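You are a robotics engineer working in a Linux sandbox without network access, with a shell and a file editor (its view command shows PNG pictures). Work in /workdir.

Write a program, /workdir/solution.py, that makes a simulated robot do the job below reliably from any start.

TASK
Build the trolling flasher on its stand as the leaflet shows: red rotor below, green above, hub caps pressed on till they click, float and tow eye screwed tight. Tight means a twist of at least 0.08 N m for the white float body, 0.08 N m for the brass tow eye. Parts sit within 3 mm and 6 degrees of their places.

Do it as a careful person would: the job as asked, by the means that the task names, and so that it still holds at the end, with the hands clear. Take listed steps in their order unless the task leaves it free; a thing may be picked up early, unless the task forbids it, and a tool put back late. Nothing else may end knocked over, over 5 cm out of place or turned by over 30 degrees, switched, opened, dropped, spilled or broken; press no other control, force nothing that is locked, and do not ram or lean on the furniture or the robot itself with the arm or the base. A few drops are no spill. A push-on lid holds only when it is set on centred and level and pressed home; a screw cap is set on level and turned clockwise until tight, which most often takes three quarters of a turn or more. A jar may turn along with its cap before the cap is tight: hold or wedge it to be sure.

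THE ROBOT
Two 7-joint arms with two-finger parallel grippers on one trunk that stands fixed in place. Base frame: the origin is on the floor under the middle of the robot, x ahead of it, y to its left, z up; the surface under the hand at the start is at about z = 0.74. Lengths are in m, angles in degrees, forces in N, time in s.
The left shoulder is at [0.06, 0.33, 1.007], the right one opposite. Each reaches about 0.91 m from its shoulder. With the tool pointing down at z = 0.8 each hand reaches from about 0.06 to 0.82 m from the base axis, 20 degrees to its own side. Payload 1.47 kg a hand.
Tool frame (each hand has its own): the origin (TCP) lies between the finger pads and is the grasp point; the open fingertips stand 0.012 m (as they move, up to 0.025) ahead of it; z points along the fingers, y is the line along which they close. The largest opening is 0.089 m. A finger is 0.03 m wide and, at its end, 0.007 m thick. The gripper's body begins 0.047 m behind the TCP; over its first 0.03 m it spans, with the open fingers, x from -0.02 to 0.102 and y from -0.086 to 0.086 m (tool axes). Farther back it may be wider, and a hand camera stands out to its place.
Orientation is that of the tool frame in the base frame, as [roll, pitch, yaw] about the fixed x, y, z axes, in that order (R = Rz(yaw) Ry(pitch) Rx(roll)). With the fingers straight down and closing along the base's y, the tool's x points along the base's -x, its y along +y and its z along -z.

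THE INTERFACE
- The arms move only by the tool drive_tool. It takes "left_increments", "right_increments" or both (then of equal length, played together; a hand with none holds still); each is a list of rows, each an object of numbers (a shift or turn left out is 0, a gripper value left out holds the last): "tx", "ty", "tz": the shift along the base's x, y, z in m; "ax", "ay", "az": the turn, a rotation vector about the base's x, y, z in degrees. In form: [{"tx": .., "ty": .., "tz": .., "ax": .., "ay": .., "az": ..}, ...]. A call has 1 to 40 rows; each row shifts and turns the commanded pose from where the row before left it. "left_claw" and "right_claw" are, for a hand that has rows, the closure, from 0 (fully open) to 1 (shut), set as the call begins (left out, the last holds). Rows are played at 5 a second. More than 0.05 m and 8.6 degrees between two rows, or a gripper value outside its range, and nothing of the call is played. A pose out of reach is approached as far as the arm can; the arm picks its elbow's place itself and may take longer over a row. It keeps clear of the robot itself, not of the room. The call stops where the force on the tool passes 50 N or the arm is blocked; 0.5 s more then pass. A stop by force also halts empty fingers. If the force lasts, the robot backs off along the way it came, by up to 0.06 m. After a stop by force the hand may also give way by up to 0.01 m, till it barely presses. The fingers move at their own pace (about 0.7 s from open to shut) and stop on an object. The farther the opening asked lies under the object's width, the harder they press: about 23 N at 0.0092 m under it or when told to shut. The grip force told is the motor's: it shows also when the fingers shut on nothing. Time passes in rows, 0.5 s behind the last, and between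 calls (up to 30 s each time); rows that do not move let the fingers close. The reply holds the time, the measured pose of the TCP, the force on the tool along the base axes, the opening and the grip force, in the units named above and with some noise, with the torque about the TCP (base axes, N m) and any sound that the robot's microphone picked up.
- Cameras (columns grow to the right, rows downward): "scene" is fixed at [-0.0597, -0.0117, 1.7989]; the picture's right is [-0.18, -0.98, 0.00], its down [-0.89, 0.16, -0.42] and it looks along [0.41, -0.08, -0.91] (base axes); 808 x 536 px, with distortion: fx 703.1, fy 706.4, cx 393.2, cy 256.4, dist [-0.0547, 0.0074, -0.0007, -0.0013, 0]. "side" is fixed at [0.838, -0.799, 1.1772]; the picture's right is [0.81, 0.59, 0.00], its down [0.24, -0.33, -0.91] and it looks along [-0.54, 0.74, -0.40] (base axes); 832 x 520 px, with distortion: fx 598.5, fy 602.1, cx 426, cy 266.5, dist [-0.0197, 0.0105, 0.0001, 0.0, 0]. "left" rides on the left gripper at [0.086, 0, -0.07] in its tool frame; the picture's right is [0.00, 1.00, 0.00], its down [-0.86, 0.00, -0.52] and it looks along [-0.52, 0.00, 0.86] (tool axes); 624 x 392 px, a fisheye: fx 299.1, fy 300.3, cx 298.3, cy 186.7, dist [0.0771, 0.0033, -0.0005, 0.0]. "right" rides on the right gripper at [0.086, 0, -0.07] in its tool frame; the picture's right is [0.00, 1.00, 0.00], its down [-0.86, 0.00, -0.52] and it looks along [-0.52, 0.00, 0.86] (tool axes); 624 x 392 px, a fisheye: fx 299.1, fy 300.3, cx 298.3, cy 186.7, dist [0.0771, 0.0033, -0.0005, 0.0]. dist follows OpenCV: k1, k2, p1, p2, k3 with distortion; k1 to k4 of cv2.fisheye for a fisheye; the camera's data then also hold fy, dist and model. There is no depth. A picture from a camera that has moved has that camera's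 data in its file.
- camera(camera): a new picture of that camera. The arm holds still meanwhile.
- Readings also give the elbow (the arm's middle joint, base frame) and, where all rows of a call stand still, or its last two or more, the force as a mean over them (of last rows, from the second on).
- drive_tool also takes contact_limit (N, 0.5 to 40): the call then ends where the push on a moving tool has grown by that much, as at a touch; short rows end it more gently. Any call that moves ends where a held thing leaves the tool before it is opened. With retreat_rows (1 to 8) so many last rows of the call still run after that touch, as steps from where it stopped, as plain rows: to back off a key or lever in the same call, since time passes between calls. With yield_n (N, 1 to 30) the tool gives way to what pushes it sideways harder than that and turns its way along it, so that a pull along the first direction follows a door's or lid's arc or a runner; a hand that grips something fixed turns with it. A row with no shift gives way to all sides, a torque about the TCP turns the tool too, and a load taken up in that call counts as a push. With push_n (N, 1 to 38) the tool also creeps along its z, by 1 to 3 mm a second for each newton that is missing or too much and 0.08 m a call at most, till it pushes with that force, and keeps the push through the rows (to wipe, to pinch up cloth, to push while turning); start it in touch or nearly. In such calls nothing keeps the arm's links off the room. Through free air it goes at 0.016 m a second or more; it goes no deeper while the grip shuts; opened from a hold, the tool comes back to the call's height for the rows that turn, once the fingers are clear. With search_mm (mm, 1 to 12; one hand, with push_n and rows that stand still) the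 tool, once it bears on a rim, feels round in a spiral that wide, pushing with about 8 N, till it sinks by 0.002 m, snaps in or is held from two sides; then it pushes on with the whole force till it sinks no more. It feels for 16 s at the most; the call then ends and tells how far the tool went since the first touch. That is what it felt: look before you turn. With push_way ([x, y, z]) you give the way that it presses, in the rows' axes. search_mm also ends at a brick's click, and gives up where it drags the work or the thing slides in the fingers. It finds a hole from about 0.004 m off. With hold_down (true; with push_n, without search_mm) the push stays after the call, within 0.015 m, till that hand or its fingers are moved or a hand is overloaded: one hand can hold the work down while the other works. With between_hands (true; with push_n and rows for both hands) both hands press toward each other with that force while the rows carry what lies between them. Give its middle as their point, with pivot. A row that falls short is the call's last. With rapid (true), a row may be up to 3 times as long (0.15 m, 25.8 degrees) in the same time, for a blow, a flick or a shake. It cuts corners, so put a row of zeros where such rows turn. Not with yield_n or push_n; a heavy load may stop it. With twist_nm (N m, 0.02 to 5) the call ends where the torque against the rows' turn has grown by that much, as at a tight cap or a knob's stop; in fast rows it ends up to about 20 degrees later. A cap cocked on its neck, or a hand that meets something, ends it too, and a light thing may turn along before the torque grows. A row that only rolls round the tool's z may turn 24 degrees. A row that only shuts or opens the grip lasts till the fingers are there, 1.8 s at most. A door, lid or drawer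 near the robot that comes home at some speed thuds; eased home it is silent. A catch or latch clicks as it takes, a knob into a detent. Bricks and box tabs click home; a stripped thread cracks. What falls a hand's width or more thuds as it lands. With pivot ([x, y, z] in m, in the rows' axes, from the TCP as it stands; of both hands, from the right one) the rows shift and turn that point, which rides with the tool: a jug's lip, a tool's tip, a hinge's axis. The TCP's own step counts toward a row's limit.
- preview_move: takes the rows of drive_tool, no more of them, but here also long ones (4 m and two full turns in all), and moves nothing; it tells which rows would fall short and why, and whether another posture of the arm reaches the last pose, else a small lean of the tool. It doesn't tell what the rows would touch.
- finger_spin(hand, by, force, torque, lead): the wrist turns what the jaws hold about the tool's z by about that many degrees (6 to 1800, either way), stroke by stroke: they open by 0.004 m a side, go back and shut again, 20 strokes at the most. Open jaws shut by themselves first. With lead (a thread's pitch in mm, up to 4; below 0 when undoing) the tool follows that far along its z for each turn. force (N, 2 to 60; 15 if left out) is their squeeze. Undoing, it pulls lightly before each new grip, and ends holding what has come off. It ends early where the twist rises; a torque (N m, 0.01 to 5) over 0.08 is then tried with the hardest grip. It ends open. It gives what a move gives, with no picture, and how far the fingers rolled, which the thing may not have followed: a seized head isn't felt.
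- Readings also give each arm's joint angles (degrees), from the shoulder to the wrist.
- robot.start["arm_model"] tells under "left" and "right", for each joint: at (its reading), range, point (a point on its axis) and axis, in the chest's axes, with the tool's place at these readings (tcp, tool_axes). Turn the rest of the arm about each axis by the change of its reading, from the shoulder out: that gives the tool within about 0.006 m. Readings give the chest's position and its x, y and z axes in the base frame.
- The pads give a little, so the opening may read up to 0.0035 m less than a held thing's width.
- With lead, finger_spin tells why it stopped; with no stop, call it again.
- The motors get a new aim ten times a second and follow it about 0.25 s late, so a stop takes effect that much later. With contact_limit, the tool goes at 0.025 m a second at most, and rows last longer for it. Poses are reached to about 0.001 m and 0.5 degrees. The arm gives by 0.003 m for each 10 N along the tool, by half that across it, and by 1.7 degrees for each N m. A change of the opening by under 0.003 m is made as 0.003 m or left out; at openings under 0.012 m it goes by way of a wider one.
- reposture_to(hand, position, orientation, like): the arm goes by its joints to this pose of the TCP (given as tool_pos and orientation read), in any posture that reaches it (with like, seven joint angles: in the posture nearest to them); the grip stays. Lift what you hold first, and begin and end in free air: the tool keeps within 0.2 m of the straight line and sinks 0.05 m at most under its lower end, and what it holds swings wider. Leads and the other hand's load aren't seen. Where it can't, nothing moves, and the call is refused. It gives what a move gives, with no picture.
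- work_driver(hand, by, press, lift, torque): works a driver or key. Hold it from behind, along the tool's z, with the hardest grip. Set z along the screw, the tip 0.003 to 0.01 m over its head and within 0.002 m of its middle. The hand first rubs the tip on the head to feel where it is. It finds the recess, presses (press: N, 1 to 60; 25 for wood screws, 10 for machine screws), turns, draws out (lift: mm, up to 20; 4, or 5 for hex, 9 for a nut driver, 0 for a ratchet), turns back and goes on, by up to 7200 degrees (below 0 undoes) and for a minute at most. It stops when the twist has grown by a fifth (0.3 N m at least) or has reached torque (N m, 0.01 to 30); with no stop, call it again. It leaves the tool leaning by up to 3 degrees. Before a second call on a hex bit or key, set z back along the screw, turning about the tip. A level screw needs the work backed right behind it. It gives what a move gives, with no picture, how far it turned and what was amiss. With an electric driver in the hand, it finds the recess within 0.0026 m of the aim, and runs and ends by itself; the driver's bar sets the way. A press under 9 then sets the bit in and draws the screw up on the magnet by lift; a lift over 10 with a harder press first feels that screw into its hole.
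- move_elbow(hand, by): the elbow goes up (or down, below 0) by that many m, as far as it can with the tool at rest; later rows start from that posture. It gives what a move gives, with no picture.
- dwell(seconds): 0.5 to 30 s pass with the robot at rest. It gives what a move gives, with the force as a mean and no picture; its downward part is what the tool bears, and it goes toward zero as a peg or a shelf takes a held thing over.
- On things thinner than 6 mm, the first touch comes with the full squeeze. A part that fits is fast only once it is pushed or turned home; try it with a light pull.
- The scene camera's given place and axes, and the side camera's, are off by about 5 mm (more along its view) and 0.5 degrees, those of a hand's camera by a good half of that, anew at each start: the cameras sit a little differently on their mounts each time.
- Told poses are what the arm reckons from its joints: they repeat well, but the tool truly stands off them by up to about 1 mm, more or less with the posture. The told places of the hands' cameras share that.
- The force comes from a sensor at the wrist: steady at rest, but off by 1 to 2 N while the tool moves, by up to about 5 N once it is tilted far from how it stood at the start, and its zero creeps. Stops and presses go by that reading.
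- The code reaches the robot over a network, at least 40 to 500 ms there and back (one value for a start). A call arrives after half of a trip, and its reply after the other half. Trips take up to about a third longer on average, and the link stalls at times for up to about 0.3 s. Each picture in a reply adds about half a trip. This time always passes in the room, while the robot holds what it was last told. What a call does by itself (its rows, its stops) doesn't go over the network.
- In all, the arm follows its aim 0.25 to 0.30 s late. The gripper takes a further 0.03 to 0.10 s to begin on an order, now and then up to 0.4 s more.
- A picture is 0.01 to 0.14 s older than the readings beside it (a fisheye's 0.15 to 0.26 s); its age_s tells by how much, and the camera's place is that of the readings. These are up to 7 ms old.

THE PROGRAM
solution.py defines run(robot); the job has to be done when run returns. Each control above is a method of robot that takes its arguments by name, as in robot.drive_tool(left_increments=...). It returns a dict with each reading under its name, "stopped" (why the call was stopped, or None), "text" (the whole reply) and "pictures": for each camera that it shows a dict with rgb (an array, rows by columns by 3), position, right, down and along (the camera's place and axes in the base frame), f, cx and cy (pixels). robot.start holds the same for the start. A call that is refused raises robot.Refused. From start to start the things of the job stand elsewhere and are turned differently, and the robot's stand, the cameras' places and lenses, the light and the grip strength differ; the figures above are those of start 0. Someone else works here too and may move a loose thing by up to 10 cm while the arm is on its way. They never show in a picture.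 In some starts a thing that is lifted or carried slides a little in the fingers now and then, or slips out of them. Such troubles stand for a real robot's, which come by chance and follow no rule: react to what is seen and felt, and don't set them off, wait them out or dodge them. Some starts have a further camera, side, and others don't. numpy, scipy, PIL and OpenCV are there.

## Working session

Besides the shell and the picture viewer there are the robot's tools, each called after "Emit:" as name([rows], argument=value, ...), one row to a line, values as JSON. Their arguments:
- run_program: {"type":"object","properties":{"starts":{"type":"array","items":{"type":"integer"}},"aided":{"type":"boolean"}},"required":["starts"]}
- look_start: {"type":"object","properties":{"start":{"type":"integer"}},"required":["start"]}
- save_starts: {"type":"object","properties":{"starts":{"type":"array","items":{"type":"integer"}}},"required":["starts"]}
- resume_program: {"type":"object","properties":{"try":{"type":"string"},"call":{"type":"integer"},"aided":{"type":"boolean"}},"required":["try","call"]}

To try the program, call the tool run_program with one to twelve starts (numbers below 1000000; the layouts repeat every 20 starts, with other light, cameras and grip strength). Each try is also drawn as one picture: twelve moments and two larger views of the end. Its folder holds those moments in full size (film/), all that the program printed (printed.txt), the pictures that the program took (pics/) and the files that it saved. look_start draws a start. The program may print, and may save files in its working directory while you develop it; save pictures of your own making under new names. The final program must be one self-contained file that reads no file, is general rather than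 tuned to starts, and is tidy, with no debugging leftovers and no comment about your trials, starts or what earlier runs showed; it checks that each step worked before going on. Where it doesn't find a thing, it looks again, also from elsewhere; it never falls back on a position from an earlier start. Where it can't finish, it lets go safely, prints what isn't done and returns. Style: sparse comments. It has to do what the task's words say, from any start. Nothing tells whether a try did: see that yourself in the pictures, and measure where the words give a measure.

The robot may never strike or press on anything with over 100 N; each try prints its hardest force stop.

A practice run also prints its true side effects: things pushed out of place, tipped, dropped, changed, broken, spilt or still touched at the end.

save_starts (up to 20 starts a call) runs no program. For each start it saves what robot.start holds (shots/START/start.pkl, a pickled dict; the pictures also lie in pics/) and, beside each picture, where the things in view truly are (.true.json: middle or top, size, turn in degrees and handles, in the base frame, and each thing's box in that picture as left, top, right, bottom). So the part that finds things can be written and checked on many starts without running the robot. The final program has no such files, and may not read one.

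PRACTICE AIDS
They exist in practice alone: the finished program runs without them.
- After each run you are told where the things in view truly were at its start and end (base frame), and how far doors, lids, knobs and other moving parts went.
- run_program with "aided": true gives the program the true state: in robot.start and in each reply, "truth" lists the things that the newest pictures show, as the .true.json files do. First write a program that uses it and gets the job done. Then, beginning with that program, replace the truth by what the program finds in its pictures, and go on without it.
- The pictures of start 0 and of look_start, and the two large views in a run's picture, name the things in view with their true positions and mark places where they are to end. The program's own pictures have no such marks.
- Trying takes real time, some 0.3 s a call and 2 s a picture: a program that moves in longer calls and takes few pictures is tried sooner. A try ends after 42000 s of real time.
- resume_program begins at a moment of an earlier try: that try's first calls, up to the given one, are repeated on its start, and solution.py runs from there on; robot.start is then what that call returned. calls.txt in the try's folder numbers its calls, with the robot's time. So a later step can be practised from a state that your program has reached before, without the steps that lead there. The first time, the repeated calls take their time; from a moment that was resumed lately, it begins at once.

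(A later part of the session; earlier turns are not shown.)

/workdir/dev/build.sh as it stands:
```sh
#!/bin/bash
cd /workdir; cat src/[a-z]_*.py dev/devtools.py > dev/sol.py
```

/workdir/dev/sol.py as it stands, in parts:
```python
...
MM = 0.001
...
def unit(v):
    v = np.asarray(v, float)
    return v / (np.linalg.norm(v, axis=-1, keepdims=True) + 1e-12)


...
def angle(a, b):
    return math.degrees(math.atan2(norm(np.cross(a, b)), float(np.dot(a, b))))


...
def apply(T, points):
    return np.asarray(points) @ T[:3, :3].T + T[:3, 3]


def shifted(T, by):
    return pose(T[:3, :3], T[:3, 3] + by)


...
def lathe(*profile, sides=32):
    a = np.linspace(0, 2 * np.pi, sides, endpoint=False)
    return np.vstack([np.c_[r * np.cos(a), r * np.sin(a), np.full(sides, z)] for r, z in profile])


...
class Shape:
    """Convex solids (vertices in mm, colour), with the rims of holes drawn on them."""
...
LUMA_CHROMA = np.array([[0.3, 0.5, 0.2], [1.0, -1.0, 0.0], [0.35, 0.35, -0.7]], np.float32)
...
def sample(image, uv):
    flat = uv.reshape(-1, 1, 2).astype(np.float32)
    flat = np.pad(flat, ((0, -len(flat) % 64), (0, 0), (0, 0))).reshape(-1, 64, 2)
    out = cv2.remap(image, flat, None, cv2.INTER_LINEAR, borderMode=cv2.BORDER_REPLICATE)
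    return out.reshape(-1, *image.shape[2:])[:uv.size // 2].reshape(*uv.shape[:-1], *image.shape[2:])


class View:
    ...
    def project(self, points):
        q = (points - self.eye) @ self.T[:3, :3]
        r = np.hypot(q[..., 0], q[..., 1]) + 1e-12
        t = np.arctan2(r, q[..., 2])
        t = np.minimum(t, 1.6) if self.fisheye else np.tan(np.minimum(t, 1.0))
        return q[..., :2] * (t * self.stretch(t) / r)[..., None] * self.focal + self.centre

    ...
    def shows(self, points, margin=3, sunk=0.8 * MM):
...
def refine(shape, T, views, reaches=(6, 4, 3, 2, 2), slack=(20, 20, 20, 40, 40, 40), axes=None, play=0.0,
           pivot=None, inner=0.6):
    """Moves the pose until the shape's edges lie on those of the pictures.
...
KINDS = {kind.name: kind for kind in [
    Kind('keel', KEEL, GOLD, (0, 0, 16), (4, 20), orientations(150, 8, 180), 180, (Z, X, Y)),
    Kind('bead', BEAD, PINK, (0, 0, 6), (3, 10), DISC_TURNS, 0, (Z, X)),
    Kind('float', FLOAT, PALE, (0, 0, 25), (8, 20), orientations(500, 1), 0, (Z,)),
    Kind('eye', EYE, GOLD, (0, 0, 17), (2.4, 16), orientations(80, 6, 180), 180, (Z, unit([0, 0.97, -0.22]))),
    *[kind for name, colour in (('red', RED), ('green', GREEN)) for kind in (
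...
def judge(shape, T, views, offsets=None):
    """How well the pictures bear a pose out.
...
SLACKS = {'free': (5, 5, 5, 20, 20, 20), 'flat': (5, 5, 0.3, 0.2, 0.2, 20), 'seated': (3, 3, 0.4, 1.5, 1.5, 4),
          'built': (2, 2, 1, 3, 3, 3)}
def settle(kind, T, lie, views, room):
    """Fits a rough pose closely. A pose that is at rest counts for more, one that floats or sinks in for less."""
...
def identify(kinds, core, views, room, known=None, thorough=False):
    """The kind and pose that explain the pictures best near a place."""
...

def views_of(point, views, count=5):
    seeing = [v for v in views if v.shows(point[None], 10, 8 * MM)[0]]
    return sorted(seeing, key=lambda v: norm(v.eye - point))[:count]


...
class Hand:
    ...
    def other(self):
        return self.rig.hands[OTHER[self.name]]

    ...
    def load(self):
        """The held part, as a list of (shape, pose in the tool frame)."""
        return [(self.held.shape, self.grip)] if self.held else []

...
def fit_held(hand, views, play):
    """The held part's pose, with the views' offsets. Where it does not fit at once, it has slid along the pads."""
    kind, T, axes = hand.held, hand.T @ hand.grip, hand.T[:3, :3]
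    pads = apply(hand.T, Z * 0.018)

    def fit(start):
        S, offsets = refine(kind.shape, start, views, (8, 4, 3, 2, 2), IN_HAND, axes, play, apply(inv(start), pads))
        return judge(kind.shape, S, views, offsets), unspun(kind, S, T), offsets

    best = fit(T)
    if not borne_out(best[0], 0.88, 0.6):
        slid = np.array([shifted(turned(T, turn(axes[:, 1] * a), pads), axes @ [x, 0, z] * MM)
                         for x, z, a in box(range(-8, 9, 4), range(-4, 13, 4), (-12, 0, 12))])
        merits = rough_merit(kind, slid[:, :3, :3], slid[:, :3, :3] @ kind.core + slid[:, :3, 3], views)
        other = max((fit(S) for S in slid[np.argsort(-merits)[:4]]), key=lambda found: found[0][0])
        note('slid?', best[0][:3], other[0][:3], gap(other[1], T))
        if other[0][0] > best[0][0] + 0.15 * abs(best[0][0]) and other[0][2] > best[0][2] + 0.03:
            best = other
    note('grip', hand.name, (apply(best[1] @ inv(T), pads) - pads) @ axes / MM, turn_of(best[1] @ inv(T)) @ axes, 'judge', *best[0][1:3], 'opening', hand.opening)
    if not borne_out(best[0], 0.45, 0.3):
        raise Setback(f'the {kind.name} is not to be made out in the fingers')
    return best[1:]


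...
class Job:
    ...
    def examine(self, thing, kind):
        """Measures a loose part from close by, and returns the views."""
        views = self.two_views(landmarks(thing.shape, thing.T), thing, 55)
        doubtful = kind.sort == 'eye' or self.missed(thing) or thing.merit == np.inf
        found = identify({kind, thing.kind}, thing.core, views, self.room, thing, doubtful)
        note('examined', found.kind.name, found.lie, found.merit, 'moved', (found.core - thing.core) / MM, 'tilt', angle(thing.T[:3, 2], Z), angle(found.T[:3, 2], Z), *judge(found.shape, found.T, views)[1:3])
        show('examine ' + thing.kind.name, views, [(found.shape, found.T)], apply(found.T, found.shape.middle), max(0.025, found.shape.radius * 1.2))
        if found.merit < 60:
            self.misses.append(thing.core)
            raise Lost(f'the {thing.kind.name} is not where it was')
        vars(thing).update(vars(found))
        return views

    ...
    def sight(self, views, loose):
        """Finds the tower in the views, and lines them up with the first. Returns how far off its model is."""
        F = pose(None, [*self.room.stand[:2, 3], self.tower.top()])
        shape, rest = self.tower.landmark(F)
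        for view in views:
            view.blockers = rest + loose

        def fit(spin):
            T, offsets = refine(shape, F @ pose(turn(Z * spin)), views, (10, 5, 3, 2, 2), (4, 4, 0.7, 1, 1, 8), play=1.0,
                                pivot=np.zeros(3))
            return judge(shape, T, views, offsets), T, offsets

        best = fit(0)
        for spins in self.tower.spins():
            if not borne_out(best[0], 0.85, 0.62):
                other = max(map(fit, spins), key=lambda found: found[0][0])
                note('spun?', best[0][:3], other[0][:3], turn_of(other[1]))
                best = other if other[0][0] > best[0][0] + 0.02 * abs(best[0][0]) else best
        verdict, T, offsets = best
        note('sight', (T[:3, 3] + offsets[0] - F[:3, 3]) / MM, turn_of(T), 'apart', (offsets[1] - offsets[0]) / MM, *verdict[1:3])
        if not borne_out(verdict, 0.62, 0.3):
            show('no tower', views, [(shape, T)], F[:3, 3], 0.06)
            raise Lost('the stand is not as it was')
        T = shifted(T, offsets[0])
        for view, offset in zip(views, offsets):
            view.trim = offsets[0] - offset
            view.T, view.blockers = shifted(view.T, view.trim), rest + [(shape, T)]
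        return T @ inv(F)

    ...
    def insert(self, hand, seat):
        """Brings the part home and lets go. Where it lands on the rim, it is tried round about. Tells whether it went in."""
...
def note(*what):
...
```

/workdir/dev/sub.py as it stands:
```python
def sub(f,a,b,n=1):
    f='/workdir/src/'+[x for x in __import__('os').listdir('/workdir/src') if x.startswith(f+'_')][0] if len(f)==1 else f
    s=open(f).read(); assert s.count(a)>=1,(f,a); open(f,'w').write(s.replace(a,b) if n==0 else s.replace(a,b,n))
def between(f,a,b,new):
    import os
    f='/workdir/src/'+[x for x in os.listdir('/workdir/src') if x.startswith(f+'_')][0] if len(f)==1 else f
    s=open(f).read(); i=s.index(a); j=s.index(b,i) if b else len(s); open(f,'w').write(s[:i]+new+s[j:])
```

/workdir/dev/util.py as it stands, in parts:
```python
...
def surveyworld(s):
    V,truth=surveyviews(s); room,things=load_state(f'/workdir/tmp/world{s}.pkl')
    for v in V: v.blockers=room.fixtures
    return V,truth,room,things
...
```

```bash
cd /workdir; cat > tmp/f2.py <<'E'
import sys,re; sys.path[:0]=['/workdir/dev']
from aims import *
D=pickle.load(open('tmp/flips.pkl','rb')); cache={}
def shp(solids):
    k=np.vstack([v for v,_ in solids]).round(5).tobytes()
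    if k not in cache: cache[k]=Shape([(v/MM,c) for v,c in solids],spacing=8)
    return cache[k]
for o in D:
    for v in o[-1]:
        v.signal=cv2.GaussianBlur(v.rgb.astype(np.float32),(0,0),0.5)@LUMA_CHROMA.T
        v.hands=[(shp(s),T) for s,T in v.hands]; v.blockers=[(shp(s),T) for s,T in v.blockers]
def bore_seen(kind,T,v):
    up=(v.eye-T[:3,3])@T[:3,2]>0; z=kind.shape.vertices[:,2].max()/MM*up
    P=apply(T,np.vstack([lathe((1,z),sides=12),lathe((5.3,z),sides=12)])*MM)
    if not v.shows(P).all() or abs(unit(v.eye-P[0])@T[:3,2])<0.2: return 0
    L=np.log(sample(v.signal,v.project(P))[:,0]+8); return L[12:].mean()-L[:12].mean()
if __name__=='__main__':
    rows=[]
    for run,n,what,name,T,off,V in D:
        k=KINDS[name]; F=T@k.flip; a,b=judge(k.shape,T,V,off),judge(k.shape,F,V,off)
        bo=[bore_seen(k,shifted(T,o),v)-bore_seen(k,shifted(F,o),v) for o,v in zip(off,V)]
        rows.append((what,name,run,n,a[0]-b[0],(a[0]-3*a[3])-(b[0]-3*b[3]),3*(a[3]-b[3]),sum(bo),angle(T[:3,2],Z),a[2]))
    for what in('examine','pass','aim'):
        for s in('hub','cap'):
            r=[x for x in rows if x[0]==what and s in x[1]]
            if not r: continue
            A=np.array([x[4:8] for x in r]); print(what,s,len(r),'min',A.min(0).round(2),'median',np.median(A,0).round(2))
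            for x in sorted(r,key=lambda x:x[4])[:3]+sorted(r,key=lambda x:x[7])[:2]: print('    ',x[1:4],np.round(x[4:],2))
E
OMP_NUM_THREADS=1 python tmp/f2.py
```

```text
examine hub 33 min [-294.73 -370.6    55.63    2.68] median [-215.84 -296.34   87.      3.53]
     ('green hub', '016_start106', 455) [-294.73 -370.6    75.87    4.04    0.79    0.8 ]
     ('red hub', '015_start107', 93) [-288.57 -345.07   56.5     4.09    0.71    0.75]
     ('red hub', '013_start8', 79) [-263.78 -329.74   65.97    3.79   12.28    0.75]
     ('red hub', '014_start102', 78) [-131.37 -234.45  103.09    2.68   17.51    0.78]
     ('green hub', '015_start104', 465) [-240.75 -305.17   64.42    2.71    0.9     0.74]
examine cap 31 min [-132.51 -178.32   10.09    2.43] median [ -79.86 -122.3    42.19    4.21]
     ('green cap', '015_start107', 566) [-132.51 -178.32   45.81    3.      0.37    0.83]
     ('green cap', '015_start113', 576) [-118.42 -166.94   48.52    3.21    0.34    0.82]
     ('green cap', '015_start104', 601) [-116.73 -158.55   41.82    3.61    0.68    0.76]
     ('red cap', '015_start113', 293) [-113.24 -171.82   58.58    2.43    0.55    0.85]
     ('green cap', '016_start109', 459) [-68.41 -78.5   10.09   2.79  15.7    0.67]
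pass hub 1 min [232.09 227.72   4.37   0.95] median [232.09 227.72   4.37   0.95]
     ('red hub', '016_start111', 91) [232.09 227.72   4.37   0.95  97.55   0.69]
     ('red hub', '016_start111', 91) [232.09 227.72   4.37   0.95  97.55   0.69]
aim hub 33 min [ -85.87 -160.52   22.7    -0.05] median [  9.14 -74.05  74.65   1.34]
     ('red hub', '013_start8', 92) [ -85.87 -160.52   74.65    1.02    0.78    0.67]
     ('red hub', '016_start103', 93) [ -73.93 -107.48   33.55    0.94    0.67    0.63]
     ('green hub', '016_start105', 385) [ -50.72 -117.67   66.95    1.69    0.49    0.71]
     ('red hub', '016_start111', 124) [323.29 295.94  27.34  -0.05 179.46   0.66]
     ('red hub', '015_start119', 91) [  3.74 -47.73  51.47   0.77   0.26   0.71]
aim cap 31 min [-32.51 -59.69   5.04   1.21] median [50.91 12.   41.74  1.67]
     ('green cap', '016_start109', 473) [-32.51 -59.12  26.62   1.95   0.43   0.56]
     ('red cap', '016_start103', 223) [-18.55 -50.32  31.76   2.16   0.58   0.64]
     ('red cap', '016_start110', 227) [-12.96 -59.43  46.47   2.58   0.64   0.63]
     ('red cap', '014_start108', 243) [79.26 26.7  52.56  1.21  1.04  0.68]
     ('red cap', '016_start106', 281) [83.71 25.27 58.43  1.27  1.45  0.65]
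```

```bash
cd /workdir; cat > tmp/ed.py <<'E'
import sys; sys.path.insert(0,'/workdir/dev')
from sub import sub,between
sub('f',"def views_of(point",'''def upside_down(kind, T, views):
    """Whether a hub's or cap's boss is on its other face, by its outline and by where the bore's dark mouth lies."""
    def merit(S):
        _, colours, _, edges = judge(kind.shape, S, views)
        mouths = 0
        for view in views:
            rise = unit(view.eye - S[:3, 3]) @ S[:3, 2]
            z = kind.shape.vertices[:, 2].max() / MM * (rise > 0)
            points = apply(S, lathe((1, z), (5.3, z), sides=12) * MM)
            if abs(rise) > 0.2 and view.shows(points).all():
                light = np.log(sample(view.signal, view.project(points))[:, 0] + 8)
                mouths += light[12:].mean() - light[:12].mean()
        return 2000 * colours + 3 * edges + 60 * mouths

    if kind.flip is not None: note('flip', merit(T @ kind.flip) - merit(T))
    return kind.flip is not None and merit(T @ kind.flip) > merit(T) + 15


def views_of(point''')
sub('l',"        found = identify({kind, thing.kind}, thing.core, views, self.room, thing, doubtful)\n","""        found = identify({kind, thing.kind}, thing.core, views, self.room, thing, doubtful)
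        if upside_down(found.kind, found.T, views):
            found = settle(found.kind, found.T @ found.kind.flip, 'free', views, self.room)
""")
sub('l',"""in the fingers')
    return best[1:]""","""in the fingers')
    return best[1] @ kind.flip if upside_down(kind, best[1], views) else best[1], best[2]""")
sub('l',"best = other if other[0][0] > best[0][0] + 0.02 * abs(best[0][0]) else best","best = other if other[0][0] > best[0][0] and sum(other[0][1:3]) > sum(best[0][1:3]) else best")
E
python tmp/ed.py; dev/build.sh; cat > tmp/f3.py <<'E'
import sys; sys.path[:0]=['/workdir/tmp']
from f2 import *
import sol
got=[]; sol.note=lambda *a: got.append(a[1]); res={}
for run,n,what,name,T,off,V in D:
    k=KINDS[name]; sol.upside_down(k,T,V); a=got[-1]
    F,o=refine(k.shape,T@k.flip,V,(4,3,2,2),SLACKS['free'],play=0.7); sol.upside_down(k,F,V)
    res.setdefault((what,k.sort),[]).append((round(-a),round(got[-1]),run[9:],n))
for k,r in res.items(): print(k,sorted(r)[:3],'| from the wrong side',sorted(x[1] for x in r)[:4])
for w in range(20):
    V,truth,room,things=surveyworld(w); out=[]
    for t in things:
        if t.kind.flip is not None and t.kind.sort!='vane': sol.upside_down(t.kind,t.T,views_of(t.core,V)); out.append(f'{t.kind.sort} {angle(t.T[:3,2],Z):.0f}:{-got[-1]:.0f}')
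    print(w,*out,sep='  ')
E
OMP_NUM_THREADS=1 python tmp/f3.py
```

```text
('examine', 'hub') [(170, 135, '5', 453), (171, 124, '102', 334), (194, 168, '107', 439)] | from the wrong side [124, 135, 143, 153]
('aim', 'hub') [(54, 81, '108', 91), (120, 125, '111', 124), (126, 84, '103', 93)] | from the wrong side [81, 84, 100, 119]
('examine', 'cap') [(179, 178, '109', 459), (191, 186, '113', 576), (210, 201, '101', 518)] | from the wrong side [178, 186, 201, 216]
('aim', 'cap') [(132, 117, '109', 473), (136, 131, '107', 269), (149, 147, '103', 223)] | from the wrong side [117, 131, 147, 159]
('pass', 'hub') [(274, 237, '111', 91)] | from the wrong side [237]Traceback (most recent call last):
  File "/workdir/tmp/f3.py", line 11, in <module>
    V,truth,room,things=surveyworld(w); out=[]
                        ~~~~~~~~~~~^^^
  File "/workdir/dev/util.py", line 73, in surveyworld
    V,truth=surveyviews(s); room,things=load_state(f'/workdir/tmp/world{s}.pkl')
            ~~~~~~~~~~~^^^
  File "/workdir/dev/util.py", line 62, in surveyviews
    D,truth=surveydata(s); M=pickle.load(open('/workdir/tmp/mounts.pkl','rb')); V=[]
            ~~~~~~~~~~^^^
  File "/workdir/dev/util.py", line 58, in surveydata
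    if h in r.get('pictures',{}): out[h].append((withrgb(r['pictures'][h]),toolpose(last,h),last[h+'_opening']))
                                                 ~~~~~~~^^^^^^^^^^^^^^^^^^
  File "/workdir/dev/util.py", line 50, in withrgb
    d=dict(d); d['rgb']=cv2.imread(d['file'])[...,::-1].copy(); return d
                                   ~^^^^^^^^
KeyError: 'file'
```

```bash
cd /workdir; ls; ls src tmp | head -100; wc -l src/*; cat dev/mk.sh dev/build.sh
```

```text
dev
old
pics
runs
shots
solution.py
src
start0
tmp
src:
a_geom.py
b_shape.py
c_parts.py
d_view.py
e_fit.py
f_find.py
g_room.py
h_arm.py
i_hand.py
j_plan.py
k_tower.py
l_job.py

tmp:
a.jpg
a.png
aims_a1.pkl
aims_a2.pkl
aims_b1.pkl
aims_b2.pkl
all_plain.txt
all_trouble.txt
b.png
b1.py
b2.py
ba.py
ba003.pkl
bg.sh
c.png
c1.py
c2.py
c3.py
c4.py
c5.py
d1.py
d2.py
d3.py
d4.py
d5.py
d6.py
d7.py
e1.py
e2.py
e3.py
e4.py
e5.py
ed.py
f1.py
f2.py
f3.py
flips.pkl
g1.py
h1.py
hem
k1.py
k2.py
k3.py
l1.py
l2.py
leaf.png
leaf.py
load.txt
m.jpg
m.py
m0.png
m1.jpg
m1.txt
m12.png
m16.png
m2.txt
m4.png
m8.png
ma.txt
mb.txt
mc1.py
mc2.py
mc3.py
mc_a.txt
mc_b.txt
mc_c.txt
mo_a.txt
mo_b.txt
mock0
mock1
mock10
mock11
mock12
mock13
mock14
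mock15
mock16
mock17
mock18
mock19
mock2
mock3
mock4
mock5
mock6
   108 src/a_geom.py
    93 src/b_shape.py
    91 src/c_parts.py
   208 src/d_view.py
    65 src/e_fit.py
   265 src/f_find.py
   137 src/g_room.py
   108 src/h_arm.py
   401 src/i_hand.py
   346 src/j_plan.py
   101 src/k_tower.py
   702 src/l_job.py
  2625 total
#!/bin/bash
cd /workdir; dev/build.sh; cat dev/sol.py "$@" dev/logwrap.py > solution.py; python -m pyflakes solution.py 2>/dev/null | head; python -c "import solution"
#!/bin/bash
cd /workdir; cat src/[a-z]_*.py dev/devtools.py > dev/sol.py
```

```bash
cd /workdir; cat src/f_find.py
```

```text
# ----------------------------------------------------------- finding parts

TABLE = 0.74


def orientations(axes, spins, period=360, along=Z):
    """Rotations that point `along` all round the sphere, each with several turns about it."""
    k = np.arange(axes)
    tilt, azimuth = np.arccos(1 - 2 * k / (axes - 1)), k * 2.39996
    spin = Rotation.from_rotvec(np.outer(np.arange(spins) * period / spins, Z), degrees=True).as_matrix()
    R = Rotation.from_euler('yz', np.c_[tilt, azimuth]).as_matrix()[:, None] @ spin
    return R.reshape(-1, 3, 3) @ (np.eye(3) if along is Z else swing(along, Z))


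SIGHTS = orientations(120, 1)[:, :, 2]


class Kind:
    """A sort of part.

    `core` (mm) is the middle of its thickest piece, which has the colour `colour` and looks `girth` mm thick.
    It repeats itself every `spin` degrees about its z (0: round) and lies at rest with one of `ups` upward.
    """

    def __init__(self, name, shape, colour, core, girth, turns, spin, ups):
        self.name, self.shape, self.colour = name, shape, colour
        self.sort = name.split()[-1]
        self.core, self.girth, self.turns, self.spin, self.ups = np.array(core) * MM, girth, turns, spin, ups
        probes = []
        for c in set(shape.colours):
            skin = shape.skin[shape.skin[:, 6] == c]
            skin = skin[np.lexsort(np.round(skin[:, [0, 3, 4, 5]].T / [[0.001], [0.7], [0.7], [0.7]]))]
            probes.append(skin[np.unique(np.linspace(0, len(skin) - 1, 56).astype(int))])
            probes[-1][:, 7] *= skin[:, 7].sum() / probes[-1][:, 7].sum() / MM ** 2 * (0.5 if c == PALE else 1)
        probes = np.vstack(probes)
        self.probes, self.probe_colours = probes[:, :3] - self.core, probes[:, 6].astype(int)
        self.probe_areas = np.array([np.maximum(probes[:, 3:6] @ sight, 0) * probes[:, 7]
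                                     * ~shape.hides(sight, probes[:, :3]) for sight in SIGHTS])
        height = {'vane': 11, 'hub': 11.5, 'cap': 1.5}.get(self.sort)
        self.flip = height and pose(turn(X * 180), Z * height * MM)


class Thing:
    def __init__(self, kind, T, lie='free', merit=0.0):
        self.kind, self.shape, self.T, self.lie, self.merit = kind, kind.shape, T, lie, merit

    @property
    def core(self):
        return apply(self.T, self.kind.core)


VANE_TURNS, DISC_TURNS = orientations(260, 12, along=X), orientations(60, 1)
KINDS = {kind.name: kind for kind in [
    Kind('keel', KEEL, GOLD, (0, 0, 16), (4, 20), orientations(150, 8, 180), 180, (Z, X, Y)),
    Kind('bead', BEAD, PINK, (0, 0, 6), (3, 10), DISC_TURNS, 0, (Z, X)),
    Kind('float', FLOAT, PALE, (0, 0, 25), (8, 20), orientations(500, 1), 0, (Z,)),
    Kind('eye', EYE, GOLD, (0, 0, 17), (2.4, 16), orientations(80, 6, 180), 180, (Z, unit([0, 0.97, -0.22]))),
    *[kind for name, colour in (('red', RED), ('green', GREEN)) for kind in (
        Kind(name + ' hub', hub_shape(colour), colour, (0, 0, 7), (7, 34), DISC_TURNS, 90, (Z, -Z)),
        Kind(name + ' cap', cap_shape(colour), colour, (0, 0, 2), (7, 28), DISC_TURNS, 0, (Z, -Z)),
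        Kind(name + ' vane', vane_shape(colour), colour, (1.5, 0, 4), (3, 13), VANE_TURNS, 360, ()))]]}


def judge(shape, T, views, offsets=None):
    """How well the pictures bear a pose out.

    Gives a merit, the shares of its colours and of its edges that are there, and the edges' part of the merit.
    """
    sums = np.full(4, 1e-6)
    for k, view in enumerate(views):
        S = T if offsets is None else shifted(T, offsets[k])
        uv, colours, area = view.cover(shape, S)
        weight = area * np.where(colours == PALE, 0.5, 1) * np.where(view.free(colours, (uv[:, 1], uv[:, 0])), 1, 0.5)
        sums[:2] += view.agreement(uv, colours) @ weight, weight.sum()
        line = Outline(view, shape, S)
        if len(line.uv) > 3:
            line.measure(2)
            weight = line.weight * shape.spacing * np.where(line.outer | (line.colour == HOLE), 1, 0.5)
            sums[2:] += (line.strength * np.exp(-(line.offset / 0.9) ** 2)) @ weight, weight.sum()
    agree, area, found, length = sums / len(views)
    return agree + 3 * (found - 0.4 * length), (1 + agree / area) / 2, found / length, found - 0.4 * length


def rough_merit(kind, R, core, views, room=None):
    """Colour agreement for many poses at once, given by rotation and place of the core."""
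    points = core[:, None] + kind.probes @ R.transpose(0, 2, 1)
    merit = 0
    for view in views:
        areas = kind.probe_areas[((view.eye - core.mean(0)) @ R @ SIGHTS.T).argmax(1)]
        merit = merit + (view.agreement((view.project(points) + 0.5).astype(int), kind.probe_colours) * areas).sum(1)
    merit = merit / len(views)
    sunk = np.maximum(0, -room.support(points[:, ::2]).min(1) / MM - 2) if room else 0
    return merit - np.abs(merit) * np.minimum(0.04 * sunk, 1)


def guesses(kind, core, views, room, R, count, flat=False):
    """Distinct poses near a place that the colours speak for, starting from the rotations R."""
    rng, found = np.random.default_rng(0), []
    merit = rough_merit(kind, R, np.tile(core, (len(R), 1)), views, room)
    while len(found) < count and merit.max() > -1e9:
        best, place = R[merit.argmax()], core
        alike = R[:, :, 2] @ best[:, 2] > 0.85
        if kind.spin > 90:
            side = R[:, :, 0] @ best[:, 0]
            alike &= (np.abs(side) if kind.spin == 180 else side) > 0.85
        merit[alike] = -np.inf
        for size in (1, 1, 0.7, 0.5, 0.3, 0.2):
            steps = rng.normal(size=(40, 6)) * size * (np.arange(40) > 0)[:, None] * ((0, 0, 1, 1, 1, 0) if flat else 1)
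            tried = Rotation.from_rotvec(steps[:, :3] * 8, degrees=True).as_matrix() @ best
            places = place + steps[:, 3:] * 2.5 * MM
            value = rough_merit(kind, tried, places, views, room)
            best, place = tried[value.argmax()], places[value.argmax()]
        found.append((value.max(), kind, pose(best, place - best @ kind.core), 'flat' if flat else 'free'))
    return found


def candidates(kind, core, views, room):
    """Rough poses of a part near a place: lying anyhow, flat on a support, or in a socket."""
    lowest = ((kind.shape.vertices - kind.core) @ kind.turns[:, 2].T).min(0) + core[2]
    found = guesses(kind, core, views, room, kind.turns[lowest > min(TABLE - 0.015, np.quantile(lowest, 0.8))], 6)
    for up, level in itertools.product(kind.ups, room.LEVELS):
        height = level - ((kind.shape.vertices - kind.core) @ up).min()
        if abs(height - core[2]) < 0.014:
            yaws = [0] if kind.spin <= 90 and abs(up[2]) == 1 else range(0, 360, 12)
            R = np.array([turn(Z * yaw) @ swing(up, Z) for yaw in yaws])
            found += guesses(kind, np.r_[core[:2], height], views, room, R, 1, flat=True)
    seats = [T for T in room.seats(kind) if norm(apply(T, kind.core) - core) < 0.014]
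    return found, [(kind, T, 'seated') for T in seats]


def best_spin(kind, T, views):
    """A hub's turn about its axis: where its four holes are darkest."""
    spins = np.arange(0, 90, 3.0)
    a = np.radians(spins[:, None] + 90 * np.arange(4)).ravel()
    up = (views[0].eye - T[:3, 3]) @ T[:3, 2] > 0
    points = apply(T, np.c_[HOLE_RADIUS * np.cos(a), HOLE_RADIUS * np.sin(a), np.full(len(a), 0.0117 * up)])
    light = 0
    for view in views:
        seen = view.shows(points) & ~kind.shape.hides(apply(inv(T), view.eye), apply(inv(T), points))
        value = np.log(sample(view.signal, view.project(points))[:, 0] + 8)
        if seen.any():
            light = light + np.where(seen, value - value[seen].mean(), 0)
    light = np.broadcast_to(light, len(a)).reshape(-1, 4).sum(1)
    return T @ pose(turn(Z * spins[sum(np.roll(light, k) for k in range(-3, 4)).argmin()]))


SLACKS = {'free': (5, 5, 5, 20, 20, 20), 'flat': (5, 5, 0.3, 0.2, 0.2, 20), 'seated': (3, 3, 0.4, 1.5, 1.5, 4),
          'built': (2, 2, 1, 3, 3, 3)}


def settle(kind, T, lie, views, room):
    """Fits a rough pose closely. A pose that is at rest counts for more, one that floats or sinks in for less."""
    T = refine(kind.shape, T, views, (4, 3, 2), SLACKS[lie], play=0.7)[0]
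    if kind.spin == 90:
        T = best_spin(kind, T, views)
    T, offsets = refine(kind.shape, T, views, (2.5, 2, 2), SLACKS[lie], play=0.7)
    merit, colours, edges, _ = judge(kind.shape, T, views, offsets)
    clear = 0 if lie == 'seated' else room.support(apply(T, kind.shape.cloud)).min() / MM
    merit *= (1 if lie == 'free' else 1.06) - np.clip(0.04 * (abs(clear) - 1.5), 0, 0.15 if clear > 0 else 0.9)
    return Thing(kind, T, lie, merit if colours > 0.7 and edges > 0.3 else 0)


def identify(kinds, core, views, room, known=None, thorough=False):
    """The kind and pose that explain the pictures best near a place."""
    rough, poses = [], [(known.kind, known.T, known.lie)] if known else []
    for kind in kinds:
        found, seated = candidates(kind, core, views, room)
        rough += found
        poses += seated
        for shift in (X, -X, Y, -Y, Z, -Z) if thorough else ():
            rough += candidates(kind, core + 7 * MM * shift, views, room)[0]
    rough.sort(key=lambda r: -r[0])
    rough = [r[1:] for r in rough if r[0] >= rough[0][0] - 0.3 * abs(rough[0][0])]
    poses += [r for r in rough if r[2] == 'free'][:16 if thorough else 4] + [r for r in rough if r[2] == 'flat'][:3]
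    best = max((settle(*p, views, room) for p in poses), key=lambda thing: thing.merit)
    if best.kind.flip is None:
        return best
    return max(best, settle(best.kind, best.T @ best.kind.flip, 'free', views, room), key=lambda thing: thing.merit)


def upside_down(kind, T, views):
    """Whether a hub's or cap's boss is on its other face, by its outline and by where the bore's dark mouth lies."""
    def merit(S):
        _, colours, _, edges = judge(kind.shape, S, views)
        mouths = 0
        for view in views:
            rise = unit(view.eye - S[:3, 3]) @ S[:3, 2]
            z = kind.shape.vertices[:, 2].max() / MM * (rise > 0)
            points = apply(S, lathe((1, z), (5.3, z), sides=12) * MM)
            if abs(rise) > 0.2 and view.shows(points).all():
                light = np.log(sample(view.signal, view.project(points))[:, 0] + 8)
                mouths += light[12:].mean() - light[:12].mean()
        return 2000 * colours + 3 * edges + 60 * mouths

    if kind.flip is not None: note('flip', merit(T @ kind.flip) - merit(T))
    return kind.flip is not None and merit(T @ kind.flip) > merit(T) + 15


def views_of(point, views, count=5):
    seeing = [v for v in views if v.shows(point[None], 10, 8 * MM)[0]]
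    return sorted(seeing, key=lambda v: norm(v.eye - point))[:count]


def patches(colour, views, allowed):
    """Middles and half widths (mm) of the unexplained patches of a colour, widest first."""
    depth = []
    for view in views:
        share = view.share(colour) + (view.share(ORANGE) if colour == PALE else 0)
        mask = cv2.morphologyEx(((share > 0.5) & view.free(colour)).astype(np.uint8), cv2.MORPH_CLOSE, np.ones((3, 3)))
        depth.append(cv2.GaussianBlur(cv2.distanceTransform(mask, cv2.DIST_L2, 5), (0, 0), 1))

    def width(points):
        widths = np.full((len(views), len(points)), np.nan)
        for view, d, row in zip(views, depth, widths):
            far = np.linalg.norm(points - view.eye, axis=1)
            if far.min() < 0.45:
                seen = view.shows(points, 6) & (far < 0.45)
                row[seen] = (sample(d, view.project(points)) * far / view.focal[0] / MM)[seen]
        count = np.isfinite(widths).sum(0)
        return np.where(count > 1, (np.nansum(np.sqrt(widths), 0) / np.maximum(count, 1)) ** 2, 0)

    found = []
    for view, d in zip(views, depth):
        v, u = np.nonzero((d == cv2.dilate(d, np.ones((15, 15)))) & (d > (6 if colour == PALE else 2)))
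        rough = view.on_level(np.c_[u, v], TABLE + 0.015)
        for k in np.flatnonzero(allowed(rough) & (np.linalg.norm(rough - view.eye, axis=1) < 0.42)):
            if any(norm(np.cross(p - view.eye, unit(rough[k] - view.eye))) < (w + 3) * MM for p, w in found):
                continue
            points = view.on_level(np.c_[u, v][k], TABLE + np.arange(3, 60, 3) * MM)
            points = points[width(points).argmax()] + 2 * MM * box(*[range(-2, 3)] * 3)
            widths = width(points)
            if widths.max() > 2.4 and allowed(points[widths.argmax()][None])[0]:
                found.append((points[widths.argmax()], widths.max()))
    return sorted(found, key=lambda f: -f[1])


def find_things(kinds, views, room):
    things = []
    for view in views:
        uv = np.moveaxis(np.indices(view.size[::-1] // 4)[::-1], 0, -1) * 4 + 2
        outside = cv2.resize(1 - room.allows(view.on_level(uv, TABLE)).astype(np.uint16), view.size.tolist(),
                             interpolation=cv2.INTER_NEAREST)
        view.claimed |= outside << PALE | outside << GOLD
    for colour in (RED, GREEN, PINK, PALE, GOLD):
        tried = []
        while any(kind.colour == colour for kind in kinds):
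            before = len(things)
            for core, width in patches(colour, views, room.allows):
                fitting = [k for k in kinds if k.girth[0] < width < k.girth[1]
                           and (k.colour == colour or (k.sort, colour) == ('eye', PALE))]
                near = views_of(core, views)
                taken = any(t.shape.distance(apply(inv(t.T), core[None]))[0] < 2 * MM for t in things)
                if not fitting or len(near) < 2 or taken or any(norm(core - p) < 5 * MM for p in tried):
                    continue
                tried.append(core)
                thing = identify(fitting, core, near, room)
                if thing.merit > 60:
                    things.append(thing)
                    for view in views:
                        view.claim(thing.shape, thing.T)
            if len(things) == before:
                break
    return things
```

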